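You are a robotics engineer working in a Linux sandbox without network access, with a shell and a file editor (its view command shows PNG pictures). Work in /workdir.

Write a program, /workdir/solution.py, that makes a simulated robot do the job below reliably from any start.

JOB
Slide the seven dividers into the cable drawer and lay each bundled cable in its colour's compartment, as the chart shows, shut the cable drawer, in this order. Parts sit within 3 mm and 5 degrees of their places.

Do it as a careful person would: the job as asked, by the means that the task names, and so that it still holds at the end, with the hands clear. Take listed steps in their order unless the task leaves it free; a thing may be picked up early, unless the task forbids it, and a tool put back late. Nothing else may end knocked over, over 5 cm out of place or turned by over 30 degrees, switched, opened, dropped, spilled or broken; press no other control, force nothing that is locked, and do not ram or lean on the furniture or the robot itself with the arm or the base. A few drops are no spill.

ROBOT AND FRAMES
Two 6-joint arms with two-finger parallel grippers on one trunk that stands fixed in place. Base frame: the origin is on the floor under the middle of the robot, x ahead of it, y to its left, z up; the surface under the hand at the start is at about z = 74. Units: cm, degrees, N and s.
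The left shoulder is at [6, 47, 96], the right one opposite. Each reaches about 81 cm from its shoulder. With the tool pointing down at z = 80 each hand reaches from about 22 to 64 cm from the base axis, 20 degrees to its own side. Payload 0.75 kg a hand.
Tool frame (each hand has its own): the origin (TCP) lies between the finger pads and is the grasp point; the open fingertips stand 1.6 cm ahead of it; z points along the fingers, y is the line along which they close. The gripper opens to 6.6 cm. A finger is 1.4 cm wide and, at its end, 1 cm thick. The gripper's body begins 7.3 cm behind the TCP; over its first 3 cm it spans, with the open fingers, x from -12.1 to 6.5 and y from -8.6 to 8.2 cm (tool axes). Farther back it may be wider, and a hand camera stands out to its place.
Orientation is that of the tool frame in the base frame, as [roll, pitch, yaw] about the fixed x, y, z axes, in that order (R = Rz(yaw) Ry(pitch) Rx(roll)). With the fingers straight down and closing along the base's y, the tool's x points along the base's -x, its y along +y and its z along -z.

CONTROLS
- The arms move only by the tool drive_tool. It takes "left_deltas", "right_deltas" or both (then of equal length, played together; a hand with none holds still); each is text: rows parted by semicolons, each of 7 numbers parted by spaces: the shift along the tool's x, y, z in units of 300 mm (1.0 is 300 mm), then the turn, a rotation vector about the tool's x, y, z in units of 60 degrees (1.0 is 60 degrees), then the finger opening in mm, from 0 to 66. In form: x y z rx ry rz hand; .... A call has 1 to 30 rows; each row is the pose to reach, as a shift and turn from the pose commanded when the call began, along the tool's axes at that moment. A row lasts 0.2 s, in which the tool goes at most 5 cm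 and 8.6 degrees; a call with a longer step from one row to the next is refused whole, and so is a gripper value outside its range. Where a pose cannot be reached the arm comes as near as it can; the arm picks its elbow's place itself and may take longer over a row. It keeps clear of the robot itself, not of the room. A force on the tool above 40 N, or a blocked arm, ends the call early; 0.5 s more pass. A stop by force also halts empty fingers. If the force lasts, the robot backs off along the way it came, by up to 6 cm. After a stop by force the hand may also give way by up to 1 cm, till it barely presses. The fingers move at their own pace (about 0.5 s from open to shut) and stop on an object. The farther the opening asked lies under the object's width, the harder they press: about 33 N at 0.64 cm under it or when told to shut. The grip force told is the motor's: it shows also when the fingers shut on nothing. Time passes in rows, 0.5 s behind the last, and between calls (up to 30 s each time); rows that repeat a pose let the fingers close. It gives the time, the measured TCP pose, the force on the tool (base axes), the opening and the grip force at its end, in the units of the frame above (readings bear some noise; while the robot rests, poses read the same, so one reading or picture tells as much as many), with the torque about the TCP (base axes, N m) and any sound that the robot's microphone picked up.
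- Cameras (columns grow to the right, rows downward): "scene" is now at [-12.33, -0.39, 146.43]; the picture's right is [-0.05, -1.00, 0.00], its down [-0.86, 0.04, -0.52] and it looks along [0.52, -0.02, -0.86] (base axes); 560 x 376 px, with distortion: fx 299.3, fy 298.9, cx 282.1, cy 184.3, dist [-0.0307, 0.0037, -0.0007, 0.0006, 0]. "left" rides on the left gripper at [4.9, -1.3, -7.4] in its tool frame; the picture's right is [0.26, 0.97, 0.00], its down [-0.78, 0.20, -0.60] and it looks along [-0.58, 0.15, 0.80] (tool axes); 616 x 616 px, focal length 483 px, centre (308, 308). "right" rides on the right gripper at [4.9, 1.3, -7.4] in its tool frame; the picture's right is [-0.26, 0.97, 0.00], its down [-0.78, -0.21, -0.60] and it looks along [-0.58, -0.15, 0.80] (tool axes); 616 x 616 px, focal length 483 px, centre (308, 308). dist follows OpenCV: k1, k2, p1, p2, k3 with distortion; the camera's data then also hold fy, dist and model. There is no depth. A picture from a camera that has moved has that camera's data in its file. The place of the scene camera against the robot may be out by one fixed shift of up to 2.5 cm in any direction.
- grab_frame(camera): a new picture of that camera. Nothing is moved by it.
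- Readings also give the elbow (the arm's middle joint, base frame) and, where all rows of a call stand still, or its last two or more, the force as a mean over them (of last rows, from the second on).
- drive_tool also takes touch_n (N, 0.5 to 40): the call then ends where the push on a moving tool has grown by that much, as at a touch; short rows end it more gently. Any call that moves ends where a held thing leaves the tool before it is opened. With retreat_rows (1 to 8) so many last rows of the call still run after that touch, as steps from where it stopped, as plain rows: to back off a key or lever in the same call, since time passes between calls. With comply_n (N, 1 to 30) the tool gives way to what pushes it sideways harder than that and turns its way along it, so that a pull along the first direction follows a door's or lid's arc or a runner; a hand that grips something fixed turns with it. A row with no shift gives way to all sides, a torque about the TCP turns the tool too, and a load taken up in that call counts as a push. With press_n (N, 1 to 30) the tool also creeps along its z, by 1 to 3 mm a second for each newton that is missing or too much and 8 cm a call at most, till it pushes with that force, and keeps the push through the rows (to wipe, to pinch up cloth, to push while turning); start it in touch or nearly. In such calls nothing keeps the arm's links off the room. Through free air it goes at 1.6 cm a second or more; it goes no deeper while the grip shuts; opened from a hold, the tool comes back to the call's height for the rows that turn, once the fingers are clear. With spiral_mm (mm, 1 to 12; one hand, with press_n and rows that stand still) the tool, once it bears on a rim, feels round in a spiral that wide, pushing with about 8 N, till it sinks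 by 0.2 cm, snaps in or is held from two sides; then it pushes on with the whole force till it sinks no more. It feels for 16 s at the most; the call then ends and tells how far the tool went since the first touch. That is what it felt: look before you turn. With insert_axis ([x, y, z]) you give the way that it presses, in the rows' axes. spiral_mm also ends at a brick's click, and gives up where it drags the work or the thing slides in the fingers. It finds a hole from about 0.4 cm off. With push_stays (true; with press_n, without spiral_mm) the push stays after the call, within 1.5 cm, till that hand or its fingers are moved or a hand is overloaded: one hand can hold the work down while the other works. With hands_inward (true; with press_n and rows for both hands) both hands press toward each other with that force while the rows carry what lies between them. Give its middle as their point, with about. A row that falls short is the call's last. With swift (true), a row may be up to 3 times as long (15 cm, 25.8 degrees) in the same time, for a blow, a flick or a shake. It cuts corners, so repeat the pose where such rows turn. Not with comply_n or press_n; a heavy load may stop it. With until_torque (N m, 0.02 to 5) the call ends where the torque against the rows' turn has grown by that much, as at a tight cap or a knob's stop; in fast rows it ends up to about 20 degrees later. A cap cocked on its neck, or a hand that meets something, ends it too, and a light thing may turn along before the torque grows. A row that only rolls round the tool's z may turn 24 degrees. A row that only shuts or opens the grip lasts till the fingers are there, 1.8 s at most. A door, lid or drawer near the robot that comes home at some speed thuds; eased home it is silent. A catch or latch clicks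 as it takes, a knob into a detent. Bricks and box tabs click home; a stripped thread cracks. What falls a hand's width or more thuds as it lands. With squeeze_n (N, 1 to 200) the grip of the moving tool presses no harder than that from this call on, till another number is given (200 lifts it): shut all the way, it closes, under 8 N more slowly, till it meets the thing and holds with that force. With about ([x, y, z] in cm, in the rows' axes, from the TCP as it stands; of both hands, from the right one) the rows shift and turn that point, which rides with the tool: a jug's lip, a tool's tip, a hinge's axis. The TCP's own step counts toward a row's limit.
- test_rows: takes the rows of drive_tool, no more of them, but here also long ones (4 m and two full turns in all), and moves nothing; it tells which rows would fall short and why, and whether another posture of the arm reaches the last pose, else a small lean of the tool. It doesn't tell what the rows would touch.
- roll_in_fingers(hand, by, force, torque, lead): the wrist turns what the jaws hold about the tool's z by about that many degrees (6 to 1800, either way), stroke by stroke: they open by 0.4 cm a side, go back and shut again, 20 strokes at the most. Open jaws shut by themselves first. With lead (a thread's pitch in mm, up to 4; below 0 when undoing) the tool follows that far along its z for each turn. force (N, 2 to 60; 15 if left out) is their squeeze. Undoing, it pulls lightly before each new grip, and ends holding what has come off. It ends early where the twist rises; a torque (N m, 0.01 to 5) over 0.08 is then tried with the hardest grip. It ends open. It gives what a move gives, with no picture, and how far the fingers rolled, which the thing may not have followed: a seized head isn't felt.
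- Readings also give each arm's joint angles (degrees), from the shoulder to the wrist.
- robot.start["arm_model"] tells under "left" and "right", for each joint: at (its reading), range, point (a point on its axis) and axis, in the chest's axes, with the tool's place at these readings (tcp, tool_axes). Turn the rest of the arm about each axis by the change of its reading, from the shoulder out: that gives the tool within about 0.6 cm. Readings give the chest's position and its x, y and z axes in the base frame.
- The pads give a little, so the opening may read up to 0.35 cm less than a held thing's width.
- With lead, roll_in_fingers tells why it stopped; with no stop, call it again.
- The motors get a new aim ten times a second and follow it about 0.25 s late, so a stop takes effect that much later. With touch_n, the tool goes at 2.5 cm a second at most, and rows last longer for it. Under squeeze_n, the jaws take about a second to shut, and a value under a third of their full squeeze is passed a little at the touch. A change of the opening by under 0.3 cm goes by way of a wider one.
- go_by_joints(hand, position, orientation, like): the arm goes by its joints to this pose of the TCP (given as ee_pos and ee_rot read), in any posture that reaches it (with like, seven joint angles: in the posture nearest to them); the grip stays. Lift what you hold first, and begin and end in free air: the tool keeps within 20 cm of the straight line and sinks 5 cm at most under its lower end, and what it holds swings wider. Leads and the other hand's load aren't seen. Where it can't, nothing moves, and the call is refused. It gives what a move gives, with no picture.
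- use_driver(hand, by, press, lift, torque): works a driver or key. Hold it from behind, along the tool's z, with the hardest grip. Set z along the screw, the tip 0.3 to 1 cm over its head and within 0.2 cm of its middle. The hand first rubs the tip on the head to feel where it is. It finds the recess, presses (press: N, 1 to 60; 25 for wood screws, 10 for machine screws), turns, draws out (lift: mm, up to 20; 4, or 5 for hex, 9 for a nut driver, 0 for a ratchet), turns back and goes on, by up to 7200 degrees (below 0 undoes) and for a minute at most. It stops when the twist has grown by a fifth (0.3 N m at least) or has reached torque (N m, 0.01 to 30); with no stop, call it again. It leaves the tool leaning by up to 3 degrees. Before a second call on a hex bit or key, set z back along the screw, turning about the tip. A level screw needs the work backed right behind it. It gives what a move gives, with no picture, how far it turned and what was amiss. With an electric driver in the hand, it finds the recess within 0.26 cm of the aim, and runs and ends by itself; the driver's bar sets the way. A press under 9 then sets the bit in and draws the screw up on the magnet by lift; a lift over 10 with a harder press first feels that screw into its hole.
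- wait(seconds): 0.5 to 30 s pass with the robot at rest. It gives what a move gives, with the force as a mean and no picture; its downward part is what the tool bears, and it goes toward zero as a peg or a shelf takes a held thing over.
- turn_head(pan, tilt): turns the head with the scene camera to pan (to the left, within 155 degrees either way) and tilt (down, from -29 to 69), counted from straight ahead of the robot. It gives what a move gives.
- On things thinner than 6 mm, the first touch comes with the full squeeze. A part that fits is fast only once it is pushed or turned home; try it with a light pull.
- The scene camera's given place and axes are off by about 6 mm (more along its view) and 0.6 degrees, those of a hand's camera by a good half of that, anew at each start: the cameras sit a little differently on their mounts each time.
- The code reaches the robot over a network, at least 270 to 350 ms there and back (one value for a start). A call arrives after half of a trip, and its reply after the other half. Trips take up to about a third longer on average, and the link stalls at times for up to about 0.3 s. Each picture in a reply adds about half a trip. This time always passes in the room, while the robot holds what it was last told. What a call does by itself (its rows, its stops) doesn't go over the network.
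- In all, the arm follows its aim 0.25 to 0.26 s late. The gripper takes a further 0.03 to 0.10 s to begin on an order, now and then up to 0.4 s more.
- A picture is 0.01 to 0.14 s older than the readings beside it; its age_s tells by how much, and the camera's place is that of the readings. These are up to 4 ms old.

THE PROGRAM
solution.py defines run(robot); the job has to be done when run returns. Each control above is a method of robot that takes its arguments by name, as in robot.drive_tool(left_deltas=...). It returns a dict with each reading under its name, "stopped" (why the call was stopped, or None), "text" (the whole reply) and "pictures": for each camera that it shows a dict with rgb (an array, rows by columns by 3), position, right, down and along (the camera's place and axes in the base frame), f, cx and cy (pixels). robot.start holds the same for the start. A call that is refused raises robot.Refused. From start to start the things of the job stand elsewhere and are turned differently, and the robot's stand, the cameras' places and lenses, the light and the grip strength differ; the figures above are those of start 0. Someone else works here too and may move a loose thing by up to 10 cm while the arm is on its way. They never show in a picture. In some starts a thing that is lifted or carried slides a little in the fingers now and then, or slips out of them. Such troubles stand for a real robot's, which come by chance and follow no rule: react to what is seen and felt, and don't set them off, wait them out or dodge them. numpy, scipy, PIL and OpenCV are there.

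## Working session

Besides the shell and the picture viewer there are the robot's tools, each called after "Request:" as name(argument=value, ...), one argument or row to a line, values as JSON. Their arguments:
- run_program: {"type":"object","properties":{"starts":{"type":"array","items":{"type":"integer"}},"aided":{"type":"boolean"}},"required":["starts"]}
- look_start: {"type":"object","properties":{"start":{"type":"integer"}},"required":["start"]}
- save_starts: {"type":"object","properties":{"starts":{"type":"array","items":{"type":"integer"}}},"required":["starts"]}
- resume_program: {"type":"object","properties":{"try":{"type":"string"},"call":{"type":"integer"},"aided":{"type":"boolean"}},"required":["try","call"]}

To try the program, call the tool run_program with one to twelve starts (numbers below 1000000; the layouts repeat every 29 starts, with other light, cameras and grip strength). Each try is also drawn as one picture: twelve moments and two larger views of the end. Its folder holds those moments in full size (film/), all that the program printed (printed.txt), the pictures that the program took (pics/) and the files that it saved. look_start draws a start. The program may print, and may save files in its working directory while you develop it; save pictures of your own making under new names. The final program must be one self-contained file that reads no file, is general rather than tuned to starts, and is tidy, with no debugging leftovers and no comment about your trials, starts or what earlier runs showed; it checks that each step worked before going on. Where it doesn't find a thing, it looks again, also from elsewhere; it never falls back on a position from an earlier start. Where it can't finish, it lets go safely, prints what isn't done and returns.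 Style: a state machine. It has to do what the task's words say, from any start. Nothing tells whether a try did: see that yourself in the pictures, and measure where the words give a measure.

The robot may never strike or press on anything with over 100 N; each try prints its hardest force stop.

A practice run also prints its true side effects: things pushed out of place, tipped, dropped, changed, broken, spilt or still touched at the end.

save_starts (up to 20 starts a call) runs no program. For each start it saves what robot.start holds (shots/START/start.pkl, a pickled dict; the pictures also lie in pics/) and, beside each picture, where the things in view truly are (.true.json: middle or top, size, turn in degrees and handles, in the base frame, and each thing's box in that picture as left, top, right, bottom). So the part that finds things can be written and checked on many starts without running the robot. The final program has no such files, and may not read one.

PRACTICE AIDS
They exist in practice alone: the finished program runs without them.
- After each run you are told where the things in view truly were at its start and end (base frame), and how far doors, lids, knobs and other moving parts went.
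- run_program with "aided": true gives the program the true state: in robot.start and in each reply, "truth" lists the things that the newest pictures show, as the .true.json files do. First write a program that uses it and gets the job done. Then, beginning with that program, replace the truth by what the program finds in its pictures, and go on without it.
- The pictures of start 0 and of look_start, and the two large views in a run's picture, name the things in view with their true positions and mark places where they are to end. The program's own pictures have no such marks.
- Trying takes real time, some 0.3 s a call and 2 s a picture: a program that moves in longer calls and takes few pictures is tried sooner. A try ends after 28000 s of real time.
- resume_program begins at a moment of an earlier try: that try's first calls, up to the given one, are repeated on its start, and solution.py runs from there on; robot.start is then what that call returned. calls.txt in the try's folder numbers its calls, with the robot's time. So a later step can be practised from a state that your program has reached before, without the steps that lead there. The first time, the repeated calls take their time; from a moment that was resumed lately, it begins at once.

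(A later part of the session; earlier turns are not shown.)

```bash
cd /workdir && cat src/e_drawer.py src/f_divider.py src/f_z_colour.py
```

```text
# ------------------------------------------------------------------ seeing the drawer

LABEL_COLOURS = np.array([[1, 1, 1], [.65, .66, .7], [.17, .17, .18], [.45, .68, .98], [.4, .75, .5],
                          [.95, .85, .35], [.95, .62, .78], [.78, .15, .15]])


def find_labels(picture):
    """The white-rimmed labels that show whole: (corners, colour's name)."""
    pale = (picture.rgb[..., 2] > 0.55 * picture.rgb[..., 0] + 2) & (picture.rgb.max(2) > 60)
    outlines, _ = cv2.findContours(pale.astype(np.uint8), cv2.RETR_LIST, cv2.CHAIN_APPROX_NONE)
    labels = []
    for outline in outlines:
        area = -cv2.contourArea(outline, True)
        if not 200 < area < 14000:
            continue
        hull = cv2.convexHull(outline)
        quad = cv2.approxPolyDP(hull, 0.035 * cv2.arcLength(hull, True), True)
        if len(quad) != 4 or abs(cv2.contourArea(quad) / area - 1) > 0.15:
            continue
        quad = quad[:, 0].astype(float)
        middle = quad.mean(0)
        if quad.min() < 2 or quad.max() > len(picture.rgb) - 3:
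            continue
        inside = np.median(sample(picture.rgb, middle + 0.4 * (quad - middle)), axis=0)
        rim = np.median(sample(picture.rgb, middle + 0.9 * ((quad + np.roll(quad, 1, 0)) / 2 - middle)), axis=0)
        misfit = np.linalg.norm(LABEL_COLOURS - inside / (rim + 1), axis=1)
        if misfit.min() < 0.3:
            labels.append((quad, COLOURS[misfit.argmin()]))
    return labels


def pose_from_labels(picture, guess, order):
    """The drawer's pose in the camera's frame from its labels' corners, starting from a rough guess."""
    matches = []
    for quad, colour in find_labels(picture):
        corners = label_corners(order.index(colour))
        expected = picture.pixels(apply(guess, corners))
        quad = min((np.roll(q, k, 0) for q in (quad, quad[::-1]) for k in range(4)),
                   key=lambda q: np.abs(q - q.mean(0) - expected + expected.mean(0)).sum())
        size = np.linalg.norm(np.ptp(expected, axis=0))
        if np.abs(quad - quad.mean(0) - expected + expected.mean(0)).max() < 0.2 * size:
            matches.append((corners, quad, (quad - expected).mean(0), size))
    groups = [[m for m in matches if np.linalg.norm(m[2] - seed[2]) < 0.6 * seed[3]] for seed in matches]
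    group = max(groups, key=len, default=[])
    if not group:
        return None
    points, pixels = (np.repeat(np.concatenate([m[k] for m in group]), 2, axis=0) for k in (0, 1))
    normals, T = np.tile(np.eye(2), (len(points) // 2, 1)), guess
    for noise in (40, 6, 2):
        T = adjust(picture, T, points, pixels, normals, guess, np.diag([0.01] * 3 + [0.1] * 3), noise)[0]
    return T


def fit_drawer(picture, guess, order):
    """Fit of the open drawer in a hand's picture, from a rough guess; or None."""
    edges, hiding, spread = DRAWER_EDGES, [(np.eye(4), DRAWER_SOLIDS + [CABINET_ROOF])], [5, 5, 5, 4, 4, 4]
    start = pose_from_labels(picture, guess, order)
    if start is None:
        return None
    labels = Fit(picture, start, LABEL_RIMS, hiding, spread, (6, 3, 2), guess)
    row = pose([LABEL_X, 0, LABEL_Z])
    tilts = [labels.T @ row @ pose(rotation=turn('y', tilt)) @ inverse(row) for tilt in (0, -2, 2, -4, 4)]
    fit = max((Fit(picture, T, edges, hiding, spread, (5, 3, 2), guess) for T in tilts), key=lambda f: f.count)
    return fit if labels.share > 0.55 and labels.count >= 30 and fit.share > 0.45 else None


def track_drawer(picture, drawer, filled, slide=0.4):
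    """The drawer's pose, if the picture shows it close to this one or slid by up to so much; else None."""
    edges, eye = np.concatenate([DRAWER_EDGES, GROOVE_RIMS]), apply(inverse(drawer), picture.camera[:3, 3])
    for y in map(groove_y, filled):
        far_side = y + np.sign(y - eye[1]) * (DIVIDER[1] / 2 - 0.02)
        edges = np.concatenate([edges, [[[x, far_side, DIVIDER[2] - 0.03] for x in (-BLOCK_X, BLOCK_X)]]])
    guess = inverse(picture.camera) @ drawer
    poses = guess @ pose_grid(span(slide, 0.1), span(0.3, 0.1), span(0.2, 0.2), [0], [0], [0])
    seeds, hiding = [guess, *poses[np.argsort(-outline_scores(picture, poses, edges))[:4]]], DRAWER_SOLIDS + divider_solids(filled)
    fit = max((Fit(picture, seed, edges, [(np.eye(4), hiding), (inverse(seed) @ guess, [CABINET_ROOF])],
                   [slide, 0.1, 0.1, 0.15, 0.15, 0.15], (6, 3, 2), guess) for seed in seeds), key=lambda f: f.count)
    log('  track', to_vector(inverse(guess) @ fit.T), fit.count, round(fit.share, 2))  #dbg
    off = apply(inverse(guess) @ fit.T, eye * [0, 1, 0]) - eye * [0, 1, 0]
    return picture.camera @ fit.T if fit.count > 50 and fit.share > 0.62 and (np.abs(off) < [slide + 0.2, 0.6, 0.6]).all() else None


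# ------------------------------------------------------------------ seeing dividers

BEVEL = 0.06


def divider_edges(eye):
    """The edges of a divider that show from this place in its frame: its outline, then the creases."""
    facing = np.where(np.abs(eye) > DIVIDER / 2, np.sign(eye), 0)
    half = DIVIDER / 2 - [BEVEL, 0, BEVEL]
    outline, creases = [], []
    for along, a, b in ((0, 1, 2), (2, 0, 1), (1, 0, 2)):
        for sign_a in (-1, 1):
            for sign_b in (-1, 1):
                ends = np.zeros((2, 3))
                ends[:, along], ends[:, a], ends[:, b] = (-half[along], half[along]), sign_a * half[a], sign_b * half[b]
                faces = int(facing[a] == sign_a) + int(facing[b] == sign_b)
                if faces:
                    (outline if faces == 1 else creases).append(ends)
    return np.array(outline), np.array(creases).reshape(-1, 2, 3)


def outline_scores(picture, poses, edges, spacing=0.5, reach=2.0):
    """For each pose (thing to camera), the mean contrast across those parts of the edges that show."""
    points, directions = edge_points(edges, spacing)
    points, ahead = points.astype(np.float32), (points + 0.05 * directions).astype(np.float32)
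    shades = np.log(picture.rgb + 15)
    scores = []
    for batch in np.array_split(poses.astype(np.float32), 1 + len(poses) // 1500):
        rotations, origins = batch[:, :3, :3].transpose(0, 2, 1), batch[:, None, :3, 3]
        pixels = picture.pixels(points @ rotations + origins)
        along = picture.pixels(ahead @ rotations + origins) - pixels
        across = along[..., ::-1] * np.float32([reach, -reach]) / (np.hypot(along[..., :1], along[..., 1:]) + 1e-9)
        contrast = np.abs(sample(shades, pixels + across) - sample(shades, pixels - across)) @ np.ones(3, np.float32)
        shown = picture.shows(pixels)
        scores.append((np.minimum(2 * contrast, 1) * shown).sum(1) / np.maximum(shown.sum(1), 0.3 * len(points)))
    return np.concatenate(scores)


def pose_grid(*ranges):
    """All small motions whose shifts and turns are drawn from these six lists."""
    v = np.stack(np.meshgrid(*ranges, indexing='ij'), -1).reshape(-1, 6).astype(float)
    grid = np.tile(np.eye(4), (len(v), 1, 1))
    grid[:, :3, :3], grid[:, :3, 3] = Rotation.from_rotvec(v[:, 3:], degrees=True).as_matrix(), v[:, :3]
    return grid


def span(limit, step):
    return np.arange(-round(limit / step), round(limit / step) + 1) * step


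def fit_divider(picture, guess, grid, spread, about=np.eye(4), hiding=()):
    """A divider's pose in the world, and the fit, searched on a grid of motions of the frame `about` on it."""
    T = inverse(picture.camera) @ guess @ about
    outline, creases = (apply(inverse(about), edges) for edges in divider_edges(apply(inverse(guess), picture.camera[:3, 3])))
    edges, poses = np.concatenate([outline, creases]), T @ grid
    seeds = [T, *poses[np.argsort(-outline_scores(picture, poses, edges, reach=4))[:8]]]
    hiding = [(inverse(guess @ about) @ frame, solids) for frame, solids in hiding]
    fits = [Fit(picture, seed, outline, hiding, spread, (6, 3, 2), T, spacing=0.08) for seed in seeds]
    scores = outline_scores(picture, np.array([fit.T for fit in fits]), edges, spacing=0.08, reach=2.5)
    fit = fits[np.argmax(scores * [fit.share for fit in fits])]
    return picture.camera @ fit.T @ inverse(about), fit


# ------------------------------------------------------------------ seeing things by their colour

# Log brightness, red over green and blue over green, each against the table top.
TONES = {'table': [(0, 0, 0), (-0.6, 0, 0)], 'lining': [(-0.7, 0.49, -0.49)], 'wood': [(-0.4, 0.15, -0.23)],
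         'case': [(-1.7, 0.55, -0.25), (-1.4, 0.3, -0.05), (-1.6, 1.0, -0.3)],
         'neutral': [(0.2, -0.05, 0.09), (-0.6, -0.06, 0.14), (-1.15, -0.01, 0.03), (-1.6, 0.08, 0.04)],
         'blue': [(-0.4, -0.33, 0.36)], 'green': [(-0.45, -0.4, -0.19)], 'yellow': [(-0.3, 0.07, -0.6)],
         'pink': [(-0.2, 0.32, 0.24)], 'red': [(-0.5, 0.6, 0.02), (-1.0, 1.0, 0.02)]}
BARE, NEUTRAL, *PALE = map(list(TONES).index, ('table', 'neutral', 'yellow', 'pink'))
GLARE, WASHED_OUT = 238, 1.8
NEUTRALS = {'white': (0.16, 0.18), 'grey': (-0.22, 0.235), 'black': (-1.12, 0.11)}
CABLE = np.array([10.2, 3.0, 2.3])
CABLE_OUTLINE = [box(-5.0, 5.0, -0.8, 0.8, -0.3, 0.3)] + [box(s * 1.5, s * 4.2, -1.3, 1.3, -0.5, 0.5) for s in (-1, 1)]


def tones_of(rgb):
    shades = np.log(rgb + 6)
    return np.stack([shades.mean(-1), shades[..., 0] - shades[..., 1], shades[..., 2] - shades[..., 1]], -1)


def alike(tones, tone, tolerance):
    return (np.abs(tones - tone) < [1, tolerance, tolerance]).all(-1)


def prevailing(tones, tone, tolerances):
    """The tone near the given one that many of these share."""
    for tolerance in tolerances:
        near = tones[alike(tones, tone, tolerance)]
        tone = np.median(near, axis=0) if len(near) > 0.2 * len(tones) > 10 else tone
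    return tone


def table_tone(pictures, middle=(35, 0), half_x=7, half_y=45):
    """The tone that this part of the table has in these pictures of one camera."""
    cells = np.stack(np.meshgrid(middle[0] + span(half_x, 0.5), middle[1] + span(half_y, 0.5), [TABLE_Z]), -1).reshape(-1, 3)
    tones = [tones_of(sample(p.rgb, p.project(cells)))[p.shows(p.project(cells))] for p in pictures]
    return prevailing(np.concatenate(tones), USUAL_TABLE, (0.4, 0.2, 0.1, 0.06))


def table_tones(tones, known, usual, spread):
    """The bare table's tone in each cell.  Its hue changes from place to place with the light."""
    def blurred(values):
        return cv2.blur(cv2.blur(values.astype(np.float32), (int(2 * spread),) * 2), (int(2 * spread),) * 2)

    local = table = prevailing(tones[known], usual, (0.11, 0.06))
    for tolerance in (0.09, 0.06, 0.05):
        cells = (known & alike(tones, local, tolerance))[..., None].repeat(3, -1)
        local = table + blurred(cells * (tones - table)) / (blurred(cells) + 0.02) * [0, 1, 1]
    return local


def kinds_of(tones):
    """For each of these tones, given against the table's, the index of the nearest kind of surface."""
    return np.argmin([np.square((tones[..., None, :] - known) * [0.15, 1, 1]).sum(-1).min(-1) for known in TONES.values()], axis=0)


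class Plan:
    """A picture laid out on the xy plane of a frame, with the kind of surface that shows in each cell."""

    def __init__(self, picture, frame, half_x, half_y, step, hiding=()):
        self.frame, self.step, self.eye = frame, step, apply(inverse(frame), picture.camera[:3, 3])
        self.cells = np.stack(np.meshgrid(span(half_x, step), span(half_y, step), [0.0]), -1)[:, :, 0]
        pixels = picture.project(apply(frame, self.cells))
        self.known = picture.shows(pixels)
        for T, solids in hiding:
            self.known &= ~self.shadow(T, solids)
        self.rgb = sample(picture.rgb, pixels)
        tones = tones_of(self.rgb)
        self.table = table_tones(tones, self.known, picture.table, 7 / step)
        self.tones, self.kinds = tones - self.table, kinds_of(tones - self.table)
        self.allow_for_glare()

    def allow_for_glare(self):
        """Strong light washes out the pale colours, and whitens the table, which stays smooth as no cable does."""
        around = np.ones((1 + 2 * round(1 / self.step),) * 2)
        glaring = cv2.dilate(self.rgb[..., 0], around) > GLARE
        vivid = kinds_of(self.tones[glaring] * [1, WASHED_OUT, WASHED_OUT])
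        self.kinds[glaring] = np.where(np.isin(vivid, PALE), vivid, self.kinds[glaring])
        self.kinds[(self.kinds == NEUTRAL) & (cv2.erode(self.rgb[..., 1], around) > GLARE)] = BARE

    def mask(self, *kinds):
        return self.known & np.isin(self.kinds, [list(TONES).index(kind) for kind in kinds])

    def shadow(self, T, solids, reach=None):
        """The cells that these boxes cover as seen from the camera; with a reach, only so many round the origin."""
        shape = self.known.shape if reach is None else (2 * reach + 1,) * 2
        covered = np.zeros(shape, np.uint8)
        for solid in solids:
            rays = apply(inverse(self.frame) @ T, box_points(solid, 1000)) - self.eye
            points = self.eye + rays * self.eye[2] / np.maximum(-rays[:, 2:], 0.05 * self.eye[2])
            corners = (points[:, :2] / self.step + (np.array(shape[::-1]) - 1) / 2) * 16
            cv2.fillConvexPoly(covered, cv2.convexHull(corners.round().astype(np.int32)), 1, shift=4)
        return covered > 0

    def keep_to_table(self):
        """Leave out all that lies off the table.  Returns the table's outline in the world."""
        _, parts, sizes, _ = cv2.connectedComponentsWithStats(self.mask('table').astype(np.uint8), connectivity=4)
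        hull = cv2.convexHull(cv2.findNonZero((parts == 1 + sizes[1:, -1].argmax()).astype(np.uint8)))
        self.known &= cv2.fillConvexPoly(np.zeros(parts.shape, np.uint8), hull, 1) > 0
        return apply(self.frame, self.cells[hull[:, 0, 1], hull[:, 0, 0]])[:, :2].astype(np.float32)

    def drop_bulky(self, kind):
        """Leave out patches of this kind that are too wide for a cable."""
        inner = cv2.distanceTransform(self.mask(kind).astype(np.uint8), cv2.DIST_L2, 3) * self.step
        apart = cv2.distanceTransform((inner < 2.7).astype(np.uint8), cv2.DIST_L2, 3) * self.step
        self.kinds[apart < 5] = -1

    def add_dark_strips(self):
        """Count narrow dark patches as neutral: in a blurred picture a black cable takes on the table's hue."""
        light = self.tones[..., 0].astype(np.float32)
        disc = cv2.getStructuringElement(cv2.MORPH_ELLIPSE, (1 + 2 * round(2.1 / self.step),) * 2)
        self.kinds[self.mask('table') & (cv2.morphologyEx(light, cv2.MORPH_BLACKHAT, disc) > 0.35)] = NEUTRAL

    def fill_gaps(self, kind):
        """Count specks of the table's tone amid this kind as part of it: a white cable takes on the hue of its place."""
        disc = cv2.getStructuringElement(cv2.MORPH_ELLIPSE, (1 + 2 * round(0.3 / self.step),) * 2)
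        closed = cv2.morphologyEx(self.mask(kind).astype(np.uint8), cv2.MORPH_CLOSE, disc)
        self.kinds[self.mask('table') & (closed > 0)] = list(TONES).index(kind)

    def match(self, kinds, solids, angles, within=np.inf):
        """The pose on the plane, within so far of its origin, at which these boxes best cover these kinds; and its score."""
        mask, known = self.mask(*kinds).astype(np.float32), self.known.astype(np.float32)
        reach = int((np.abs(solids).max() * 1.4 + 3) / self.step)
        best = (None, -np.inf)
        for angle in angles:
            T = pose(rotation=turn('z', angle))
            inside = self.shadow(self.frame @ T, solids, reach)
            distance = cv2.distanceTransform((~inside).astype(np.uint8), cv2.DIST_L2, 3) * self.step
            scores = correlate(mask - 0.3 * known, inside) / 0.7 - correlate(mask, np.abs(distance - 1) < 0.6)
            scores[np.hypot(self.cells[..., 0], self.cells[..., 1]) > within] = -1
            if scores.max() > best[1]:
                best = (self.frame @ shifted(T, self.cells.reshape(-1, 3)[scores.argmax()]), scores.max())
        return best


def correlate(image, kernel):
    return cv2.filter2D(image, -1, (kernel / kernel.sum()).astype(np.float32), borderType=cv2.BORDER_CONSTANT)


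def flat(length, width):
    return [box(-length / 2, length / 2, -width / 2, width / 2, 0, 0)]


def cable_kind(colour):
    return 'neutral' if colour in NEUTRALS else colour


def match_cable(plan, kinds, swing, within=np.inf):
    rough = plan.match(kinds, CABLE_OUTLINE, span(swing, 6), within)[0]
    return plan.match(kinds, CABLE_OUTLINE, heading((inverse(plan.frame) @ rough)[:3, 0]) + span(4, 1), within)


def fit_cable(picture, guess, colour, hiding):
    """The pose of a cable that lies on the table near the guess, and how well it shows."""
    plan = Plan(picture, guess, CABLE[0] / 2 + 3.5, CABLE[1] / 2 + 5.5, 0.1, hiding)
    plan.drop_bulky(cable_kind(colour))
    plan.fill_gaps(cable_kind(colour))
    return match_cable(plan, [cable_kind(colour)], 24, 3.0)


def fit_laid_cable(picture, place, colour, hiding):
    """The same in a compartment, whose lining may give a pale cable the table's tone."""
    plan = Plan(picture, place, CABLE[0] / 2 + 2.5, PITCH / 2 + 1.5, 0.1, hiding)
    return match_cable(plan, ['neutral', 'table'] if colour in NEUTRALS else [colour], 18)


def shade_of(plan, T):
    """How much lighter than its surroundings the cable at this pose is, and how much more blue than red."""
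    inside, around = (plan.shadow(T, flat(9 + rim, 1.4 + rim)) for rim in (0, 6))
    light, red, blue = np.median(plan.tones[inside], axis=0)
    beside = [plan.tones[around & plan.mask(kind), 0] - TONES[kind][0][0] for kind in ('table', 'lining')]
    return light - np.median(np.concatenate(beside + [[0]])), blue - red


def find_cables(plan, colours):
    """The poses of those of these cables that show in a plan, by colour."""
    found, neutrals = {}, []
    names = [colour for colour in colours if colour in NEUTRALS]
    plan.drop_bulky('neutral')
    plan.add_dark_strips()
    for colour in [*colours, *names[:1] * 2]:
        T, score = plan.match([cable_kind(colour)], flat(9.6, 2.1), range(0, 180, 6))
        log('  cable', colour, T[:2, 3], round(heading(T[:3, 0])), round(score, 2))  #dbg
        if score < (0.35 if colour in NEUTRALS else 0.25):
            continue
        plan.kinds[plan.shadow(T, flat(12, 4.4))] = -1
        if colour in NEUTRALS:
            neutrals.append((T, shade_of(plan, T), score))
        else:
            found[colour] = T
    if neutrals:
        poses, shades, scores = map(np.array, zip(*neutrals))
        log('  neutrals', shades.T, scores)  #dbg
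        misfits = np.linalg.norm((shades[:, None] - [NEUTRALS[name] for name in names]) * [1, 3], axis=2)
        pairs = zip(*linear_sum_assignment(np.minimum(misfits, 0.55) - 0.5 * scores[:, None]))
        found.update({names[k]: poses[i] for i, k in pairs if misfits[i, k] < 0.55})
    return found
```

```bash
cd /workdir && cat src/f_zz_scene.py src/f_zzz_stray.py src/i_cables.py
```

```text
# ------------------------------------------------------------------ the view from the head

RACK_PITCH, RACK_Z = 3.1, 76.6
RACK_KINDS = ('wood', 'lining')
RACK_BLOCK = box(-3.6, 3.6, -11.1, 11.1, TABLE_Z - RACK_Z, 75.8 - RACK_Z)


def locate_drawer(picture):
    """The open drawer's pose and the camera's pose that agrees with the drawer's known height; or None."""
    plan = Plan(picture, pose([55, 0, FLOOR_Z + WALL_TOP]), 25, 65, 0.4)
    rough, score = plan.match(['lining'], flat(13.5, 48), [0])
    if score < 0.2:
        return None
    edges = [([x, -PANEL_Y, z], [x, PANEL_Y, z]) for x, z in ((PANEL_X, PANEL_FOOT), (-HALF_INSIDE, PANEL_TOP))]
    edges += [([x, -SIDE_IN, z], [x, SIDE_IN, z]) for x, z in ((BACK_OUT, WALL_TOP), (BLOCK_X, 0))]
    for s in (-1, 1):
        edges.append(([-HALF_INSIDE, s * SIDE_OUT, WALL_TOP], [BLOCK_X, s * SIDE_OUT, WALL_TOP]))
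        edges.append(([PANEL_X, s * PANEL_Y, PANEL_FOOT], [PANEL_X, s * PANEL_Y, PANEL_TOP]))
    edges = np.concatenate([edges, LABEL_RIMS])
    guess = inverse(picture.camera) @ shifted(rough, [0.5, 0, -WALL_TOP])
    poses = guess @ pose_grid(span(3, 0.3), span(1.5, 0.3), [0], [0], [0], span(3, 1))
    seed = poses[outline_scores(picture, poses, edges, reach=1.2).argmax()]
    fit = Fit(picture, seed, edges, [], [3, 3, 2, 0.4, 0.05, 1], (3, 2, 1.5, 1.5), guess, spacing=0.2)
    drawer = level(picture.camera @ fit.T, FLOOR_Z)
    log('  drawer', score, (picture.camera @ fit.T)[:3, 3], fit.count, fit.share)  #dbg
    return (drawer, drawer @ inverse(fit.T)) if fit.share > 0.5 else None


def depth_of(picture, open_drawer):
    """How far the drawer is pushed in, from where the pale table ends under its dark front."""
    plan = Plan(picture, open_drawer @ pose([PANEL_X + TRAVEL / 2, 0, PANEL_FOOT]), TRAVEL / 2 + 3, SIDE_IN, 0.1)
    dark = plan.mask('case', 'lining').mean(0)
    rise = np.convolve(dark, np.repeat([1, -1], 15) / 15, 'valid')
    depth = plan.cells[0, 15 + rise.argmax(), 0] + TRAVEL / 2 - 0.2
    log('  depth', depth, rise.max())  #dbg
    return depth if rise.max() > 0.3 else None


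def contrasts(colours):
    """How these colours differ from their mean, whatever the exposure."""
    differences = colours - colours.mean(0)
    return differences / (differences.std() + 1e-3)


def read_chart(picture, drawer):
    """The compartments' colours from left to right, as the chart on the cabinet draws them; or None."""
    plan = Plan(picture, drawer @ pose([CABINET_X + 8, 0, 21], turn('y', -70) @ turn('z', -90)), 26, 14, 0.2)
    paper = np.percentile(plan.rgb.reshape(-1, 3), 85, axis=0)
    drawn = (plan.rgb[..., 0] / paper[0] > 1.12 * plan.rgb[..., 1] / paper[1]) & plan.known
    boxes = cv2.connectedComponentsWithStats(drawn.astype(np.uint8))[2][1:]
    if not len(boxes):
        return None
    left, top, width, height, _ = boxes[boxes[:, -1].argmax()]
    bands = [[(left + width * (0.5 + 0.1185 * (k - 3.5)), top + height / 2 + rise) for rise in (-2, 0, 2)] for k in range(8)]
    misfits = np.linalg.norm(contrasts(sample(plan.rgb, bands).mean(1) / paper)[:, None] - contrasts(LABEL_COLOURS), axis=2)
    cells, colours = linear_sum_assignment(misfits)
    log('  chart', width, height, misfits[cells, colours])  #dbg
    return tuple(COLOURS[k] for k in colours) if misfits[cells, colours].mean() < 0.7 else None


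def in_slot(slot):
    """A divider's pose in the rack's frame."""
    return pose([0, (3 - slot) * RACK_PITCH, 0])


def rack_solids(slots):
    return [RACK_BLOCK] + [DIVIDER_BOX + in_slot(slot)[:3, 3] for slot in slots]


def fit_rack(picture, guess, slots, swing, hiding):
    """The rack's pose, with dividers in these slots, from its outline near the guess; and how well it fits."""
    for reach, step, angles in ((26, 0.4, span(swing, 4)), (22, 0.3, span(8, 2)), (19, 0.2, span(2, 1))):
        guess, score = Plan(picture, guess, reach, reach, step, hiding).match(RACK_KINDS, rack_solids(slots), angles)
    return guess, score


def locate_rack(picture, slots, hiding):
    """The pose of the rack, which has dividers in these slots; or None."""
    plan = Plan(picture, pose([45, 0, RACK_Z]), 25, 70, 0.6, hiding)
    plan.keep_to_table()
    rough = plan.match(RACK_KINDS, rack_solids(slots), span(60, 10))[0]
    rack, score = fit_rack(picture, pose(rough[:3, 3]), slots, 60, hiding)
    log('  rack', rack[:2, 3], heading(rack[:3, 0]), score)  #dbg
    return rack if score > 0.4 else None


def first_in_rack(picture, rack, slots):
    """The pose of the rack's first divider, by its edges, in a picture from its open side; or None."""
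    searches = (pose_grid(span(reach, 0.25), span(reach, 0.1), [0], [0], [0], span(swing, 1.5)) for reach, swing in ((0.5, 3), (1.5, 6)))
    divider, fit = max((fit_divider(picture, rack @ in_slot(slots[0]), search, [1, 1, 0.08, 1, 0.2, 4], hiding=[(rack, [RACK_BLOCK])])
                        for search in searches), key=lambda found: found[1].share)
    log('  first', slots[0], to_vector(inverse(rack @ in_slot(slots[0])) @ divider), fit.count, round(fit.share, 2))  #dbg
    return level(divider, RACK_Z) if fit.count > 100 and fit.share > 0.5 else None

# ------------------------------------------------------------------ dividers that lie any way round

DIVIDER_FACE = np.float32([[x, 0, z] for x in span(7, 1) for z in span(1.6, 0.8)])
DIVIDER_RIDGE = np.float32([[x, 0, 0] for x in span(7, 0.7)])


def depths_to(picture, known):
    """For each pixel, how deep in the picture it meets one of the known things: (pose, boxes)."""
    pixels = np.dstack(np.meshgrid(*map(np.arange, picture.free.shape[::-1])))[::2, ::2]
    rays = np.dstack([(pixels - picture.centre) / picture.f, np.ones(pixels.shape[:2])]) @ picture.camera[:3, :3].T
    depths = np.full(pixels.shape[:2], 500, np.float32)
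    for T, solids in known:
        eye, steps = apply(inverse(T), picture.camera[:3, 3]), 1 / (rays @ T[:3, :3] + 1e-9)
        for low, high in solids:
            a, b = (low - eye) * steps, (high - eye) * steps
            enter = np.minimum(a, b).max(2)
            depths = np.where((enter > 0) & (enter < np.maximum(a, b).min(2)), np.minimum(depths, enter), depths)
    return cv2.resize(depths.astype(np.float32), picture.free.shape[::-1], interpolation=cv2.INTER_NEAREST)


class Evidence:
    """What a picture says about a stray divider, given the things that are known and those of them that are wooden."""

    def __init__(self, picture, near, known, wooden):
        table = Plan(picture, pose(near), 25, 40, 0.5).table[80, 50]
        _, red, blue = np.moveaxis(tones_of(cv2.GaussianBlur(picture.rgb, (0, 0), 0.8)) - table, 2, 0)
        woody = (red - blue > 0.15) & (red < 0.36) & (-blue > red + np.clip(0.4 * red - 0.06, -0.02, 0.04)) & (-blue < red + 0.42)
        self.picture, self.depths = picture, depths_to(picture, known)
        explained = depths_to(picture, wooden) < self.depths + 0.1
        explained = cv2.dilate((explained & (self.depths < 500)).astype(np.uint8), np.ones((1 + 2 * int(0.006 * picture.f),) * 2)) > 0
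        self.unexplained = woody & ~explained & picture.free
        self.worth = np.where(woody, np.where(explained, 0.1, 1), np.where(red > 0.1, -0.6, -1)) * picture.free
        self.worth[[0, -1]] = self.worth[:, [0, -1]] = 0
        self.worth = cv2.GaussianBlur(self.worth.astype(np.float32), (0, 0), 0.003 * picture.f)

    def rate(self, poses):
        """For each pose, the area of the divider that the picture bears out, less the area that it contradicts."""
        seen = np.float32(inverse(self.picture.camera)) @ poses
        axes, middles = seen[:, :3, :3].transpose(0, 2, 1), seen[:, None, :3, 3]
        facing = -(axes * middles).sum(2) / np.linalg.norm(middles, axis=2)
        rating = 0
        for points, axis in ((DIVIDER_FACE, 1), (DIVIDER_RIDGE, 2)):
            side = (np.sign(facing[:, axis]) * np.float32(DIVIDER[axis] / 2))[:, None, None] * axes[:, None, axis]
            points = points @ axes + middles + side
            pixels = self.picture.pixels(points)
            shown = points[..., 2] < sample(self.depths, pixels) + 0.3
            rating = rating + np.abs(facing[:, axis]) * DIVIDER.prod() / DIVIDER[axis] * (sample(self.worth, pixels) * shown).mean(1)
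        return rating


def search_pose(rate, tried, random):
    """The best rated pose that evolves from these rows of x, y, z, yaw, pitch and roll."""
    for spread in (1, 1, 0.8, 0.6, 0.4, 0.3, 0.2, 0.1, 0.1, 0):
        poses = np.tile(np.eye(4, dtype=np.float32), (len(tried), 1, 1))
        poses[:, :3, :3], poses[:, :3, 3] = Rotation.from_euler('ZYX', tried[:, 3:], degrees=True).as_matrix(), tried[:, :3]
        best = np.argsort(-rate(poses))[:int(15 + 100 * spread)]
        parents = tried[random.choice(best, 1200)]
        tried = np.r_[tried[best], parents + spread * random.normal(0, [0.8, 0.8, 0.6, 5, 4, 12], parents.shape)]
    return poses[best[0]].astype(float)


def first_tries(views, near, reach, spin, random):
    """Rows for `search_pose`, placed where the pictures show wood that nothing known accounts for."""
    places = [near[:3, 3] + random.uniform(-1, 1, (500, 3)) * [reach, reach, 3]]
    for view in views:
        pixels = np.argwhere(view.unexplained)[:, ::-1]
        if len(pixels):
            heights = near[2, 3] + random.uniform(-2, 5, (6000, 1))
            places.append(view.picture.on_level(random.choice(pixels, len(heights)).astype(float), heights))
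    places = np.concatenate(places)
    places = random.choice(places[np.abs(places - near[:3, 3]).max(1) < reach], 6000)
    return np.c_[places, random.normal([heading(near[:3, 0]), 0, 0], [spin, 10, 360], places.shape)]


def search_divider(pictures, near, reach, known, wooden):
    """The rough pose of a stray divider within reach of this pose, and the function that rates such poses."""
    views, random = [Evidence(picture, near[:3, 3], known, wooden) for picture in pictures], np.random.default_rng(0)

    def rate(poses):
        poses = np.float32(poses)
        lowest = poses[:, 2, 3] - np.abs(poses[:, 2, :3]) @ np.float32(DIVIDER / 2)
        return sum(view.rate(poses) for view in views) / len(views) - 20 * np.abs(lowest - np.clip(lowest, TABLE_Z - 0.1, 82))

    found = np.array([search_pose(rate, first_tries(views, near, reach, spin, random), random) for spin in (8, 360) * 2])
    return found[rate(found).argmax()], rate


def refine_divider(pictures, T, known):
    """A divider's pose fitted to the edges in several pictures, and the fits."""
    for radii in ((5,), (3, 2)):
        spread, fits = np.diag(np.square([0.3, 0.2, 0.2, 3, 1.5, 1.5])), []
        for picture in pictures:
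            edges = np.concatenate(divider_edges(apply(inverse(T), picture.camera[:3, 3])))
            hiding = [(inverse(T) @ frame, solids) for frame, solids in known]
            fits.append(Fit(picture, inverse(picture.camera) @ T, edges, hiding, spread, radii, spacing=0.2))
            T, spread = picture.camera @ fits[-1].T, fits[-1].covariance + np.diag(np.square([0.1] * 3 + [0.3] * 3))
    return T, fits


def find_stray_divider(pictures, near, known, wooden):
    """The pose of a divider that shows near this pose, beside the known things; or None."""
    best, rate = search_divider(pictures, near, 16, known, wooden)
    most, clear = 0, False
    for nudges in (pose_grid([0], span(0.3, 0.3), span(0.6, 0.6), span(10, 10), [0], [0]),
                   pose_grid(span(0.4, 0.4), [0], span(0.3, 0.3), span(7, 7), [0], [0])):
        for seed in best @ nudges:
            T, fits = refine_divider(pictures, seed, known)
            area, (count, share) = rate([T])[0], np.mean([(fit.count, fit.share) for fit in fits], axis=0)
            merit = count * share * (area + 10)
            if merit > most:
                best, most, clear = T, merit, count > 55 and share > 0.5 and area > 5
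                text = ('     guess', T[:3, 3], eul(T), round(share, 2), round(area, 1), round(merit))  #dbg
    log(*text) if most else log('     no guess')  #dbg
    return best if clear else None


# ------------------------------------------------------------------ handling cables

CABLE_Z = TABLE_Z + CABLE[2] / 2
CABLE_BOX = np.array([-CABLE / 2, CABLE / 2])
CABLE_STAND_OFF = pose([0, 0, -5])
CABLE_WAIST, LETTING_GO = 2.0, 0.7
DRAWER_DROPS, TABLE_DROPS = np.arange(0.4, 3.1, 0.2), (0.2, 0.8)

# The room that a pick asks for: (the fingers' openings, margin, things that do not count).
ROOMY, CLOSE = ((4.8, 3.7), 0.8, ()), ((3.7, 3.1), 0.4, ())
WITHOUT_DRAWER, BRUSHING = ((4.8, 3.7), 0.8, ('drawer', 'dividers')), ((2.8,), 0.1, ('rack', *COLOURS))


def cable_grip(arm, lean, roll):
    """A hand's pose on a cable's waist.  The fingertips reach below its widest part."""
    return pose([0, 0, -0.5 + lean / 300], attitude(0, lean, -arm.sign * roll))


def picking(arm, cable, grip, name, room):
    """How the arm can pick up a cable with this grip: (posture, the cable's pose as faced, opening, way out); or None."""
    openings, margin, ignore = room[0], room[1], (name, 'table', *room[2])
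    way = arm.room.way_out(apply(cable, box_points(CABLE_BOX, 1.0)), ignore)
    for opening, faced in itertools.product(() if way is None else openings, (cable, cable @ END_FOR_END)):
        hand = faced @ grip
        goals = [hand @ CABLE_STAND_OFF, hand, *(shifted(hand, shift) for shift in way)]
        q = arm.posture_for(goals, margin, gap=opening, load=NOTHING, ignore=ignore)
        if q is not None:
            return q, faced, opening, way
    return None


def laying(arm, place, held, drops, width=CABLE_WAIST, stretches=(0, 1)):
    """How the arm can best lay a held cable in this place: (posture, the cable's pose when let go, cost); or None.

    A plan leaves the last of the arm's stretch for the grip that the hand truly gets."""
    askew = (place @ inverse(held))[:3, 2] @ place[:3, 1]
    options = itertools.product(drops, (0, 0.7, 1.4), stretches)
    for cost, (drop, nearer, stretch) in sorted((np.dot(option, [1, 0.7, 1]), option) for option in options):
        let_go = place @ pose([-nearer, 2 * askew, drop])
        goals = [shifted(let_go, [0, 0, rise]) @ inverse(held) for rise in (5.5 - drop, 0)]
        q = arm.posture_for(goals, 0.0, STRETCHED + 5 - 5 * stretch, gap=width + LETTING_GO,
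                            load=apply(held, box_points(CABLE_BOX, 2.5)))
        if q is not None:
            return q, let_go, cost
    return None


def laying_grips(arms, place):
    """The (arm, grip) pairs that lay a cable here most gently: with the least roll, from the least height."""
    options = []
    for roll in (0, 6, 12):
        for arm, lean in itertools.product(arms, (20, 26, 32, 38, 44, 50)):
            grip = cable_grip(arm, lean, roll)
            if laying(arm, place, inverse(grip), DRAWER_DROPS[-2:-1]):
                options.append((laying(arm, place, inverse(grip), DRAWER_DROPS)[2] + roll / 8, arm, grip))
        least = min((option[0] for option in options), default=np.inf)
        if least < 2:
            break
    return [option[1:] for option in sorted(options, key=lambda option: option[0]) if option[0] < max(least + 0.5, 1.5)]


def in_compartment(index):
    """A cable's pose in the drawer's frame."""
    return pose([0, compartment_y(index), CABLE[2] / 2])


def sight_cable(arm, guess, colour, hiding):
    """The pose of a cable that lies near the guess, as the hand's camera shows it; or None."""
    picture = arm.look()
    for picture.table in (arm.table_tone, table_tone([picture], guess[:2, 3], 8, 8)):
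        cable, score = fit_cable(picture, guess, colour, hiding)
        log('  sight', colour, arm.robot.n, to_vector(inverse(guess) @ cable)[[0, 1, 5]], round(float(score), 2), 'true', true_cable(arm, cable, colour))  #dbg
        if score > 0.35 and np.linalg.norm((cable - guess)[:3, 3]) < 2.8:
            return cable
    return None


def take_cable(arm, cable, grip):
    """Close on a cable that the hand stands off from."""
    near = cable @ grip @ pose([0, 0, -1.5])
    arm.move(cable @ grip @ pose([0, 0, -4]), near, step=0.8)
    arm.settle(near, 0.7, 2)
    arm.move(cable @ grip, step=0.5, touching=True)
    log('   hand', to_vector(inverse(cable @ grip) @ arm.pose))  #dbg
    arm.grip(SHUT)
    log('   gap', arm.gap)  #dbg
    if not 1.2 < arm.gap < 3.6:
        raise Setback('the fingers missed the cable')
    arm.hold(pose(to_vector(inverse(arm.pose) @ cable @ grip)[:3] * [1, 0, 1]) @ inverse(grip), CABLE_BOX)


def set_down(arm, let_go):
    """Lower the held cable to this pose, let go of it and rise."""
    goal = let_go @ inverse(arm.held)
    for height in (3.0, 1.2, 0.5):
        arm.move(shifted(goal, [0, 0, height]), step=0.6, touching=True)
    arm.move(goal, step=0.3, touching=True)
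    log('   lowered', to_vector(inverse(let_go) @ arm.pose @ arm.held), arm.gap)  #dbg
    arm.let_go(arm.gap + LETTING_GO)
    log('   opened', arm.gap, arm.opening)  #dbg
    arm.rise(5.5)


# ------------------------------------------------------------------ sliding the drawer

OVERTRAVEL, FORCE_AT_STOP = {0.0: 3.4, TRAVEL: 1.7}, 18
AJAR, WELL_IN = 2.5, 8.6


def slide_touches(pushing, depth):
    """The places and attitudes of shut fingers for sliding the drawer, at the start and at the end, in its frame.

    They push on the front beside the handle.  They pull on the inside of the front or, from well in, on the handle,
    behind which they stand up more as it comes out."""
    if pushing:
        return [[(PANEL_X - 0.73, y, 3.8, 0, lean)] * 2 for y in (9, 15, 21) for lean in (55, 62)]
    if depth < WELL_IN:
        return [[(lean / 14 - HALF_INSIDE, y, 3.8, 0, lean)] * 2 for y in (9, 15, 21) for lean in (28, 35, 42, 48)]
    return [[(PANEL_X - 0.6, 1.5, 2.7, yaw, lean), (PANEL_X - 0.6, 1.5, 1.8, yaw, lean - 20)]
            for lean in (42, 45, 48, 51) for yaw in (0, 15)]


def sliding(arms, drawer, start, end):
    """How the drawer can be slid between two depths: (arm, posture, first pose, last pose, shifts of retreat); or None."""
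    play, retreat = (-2, [-2, 0, 1]) if end > start else (2, [2, 0, 3.5]) if start < WELL_IN else (0, [-2, 0, 4.5])
    play, retreat = play * drawer[:3, 0], drawer[:3, :3] @ retreat
    for touches, arm in itertools.product(slide_touches(end > start, start), arms):
        first, last = (drawer @ pose([x + depth, arm.sign * y, z], attitude(-arm.sign * yaw, lean))
                       for depth, (x, y, z, yaw, lean) in zip((start, end), touches))
        goals = [shifted(first, retreat + [0, 0, 1]), shifted(first, play), last, shifted(last, retreat)]
        q = arm.posture_for(goals, -0.3, gap=SHUT, ignore=('drawer',))
        if q is not None and arm.postures(shifted(last, -play)):
            return arm, q, goals[1], last, [play / 2, retreat]
    return None
```

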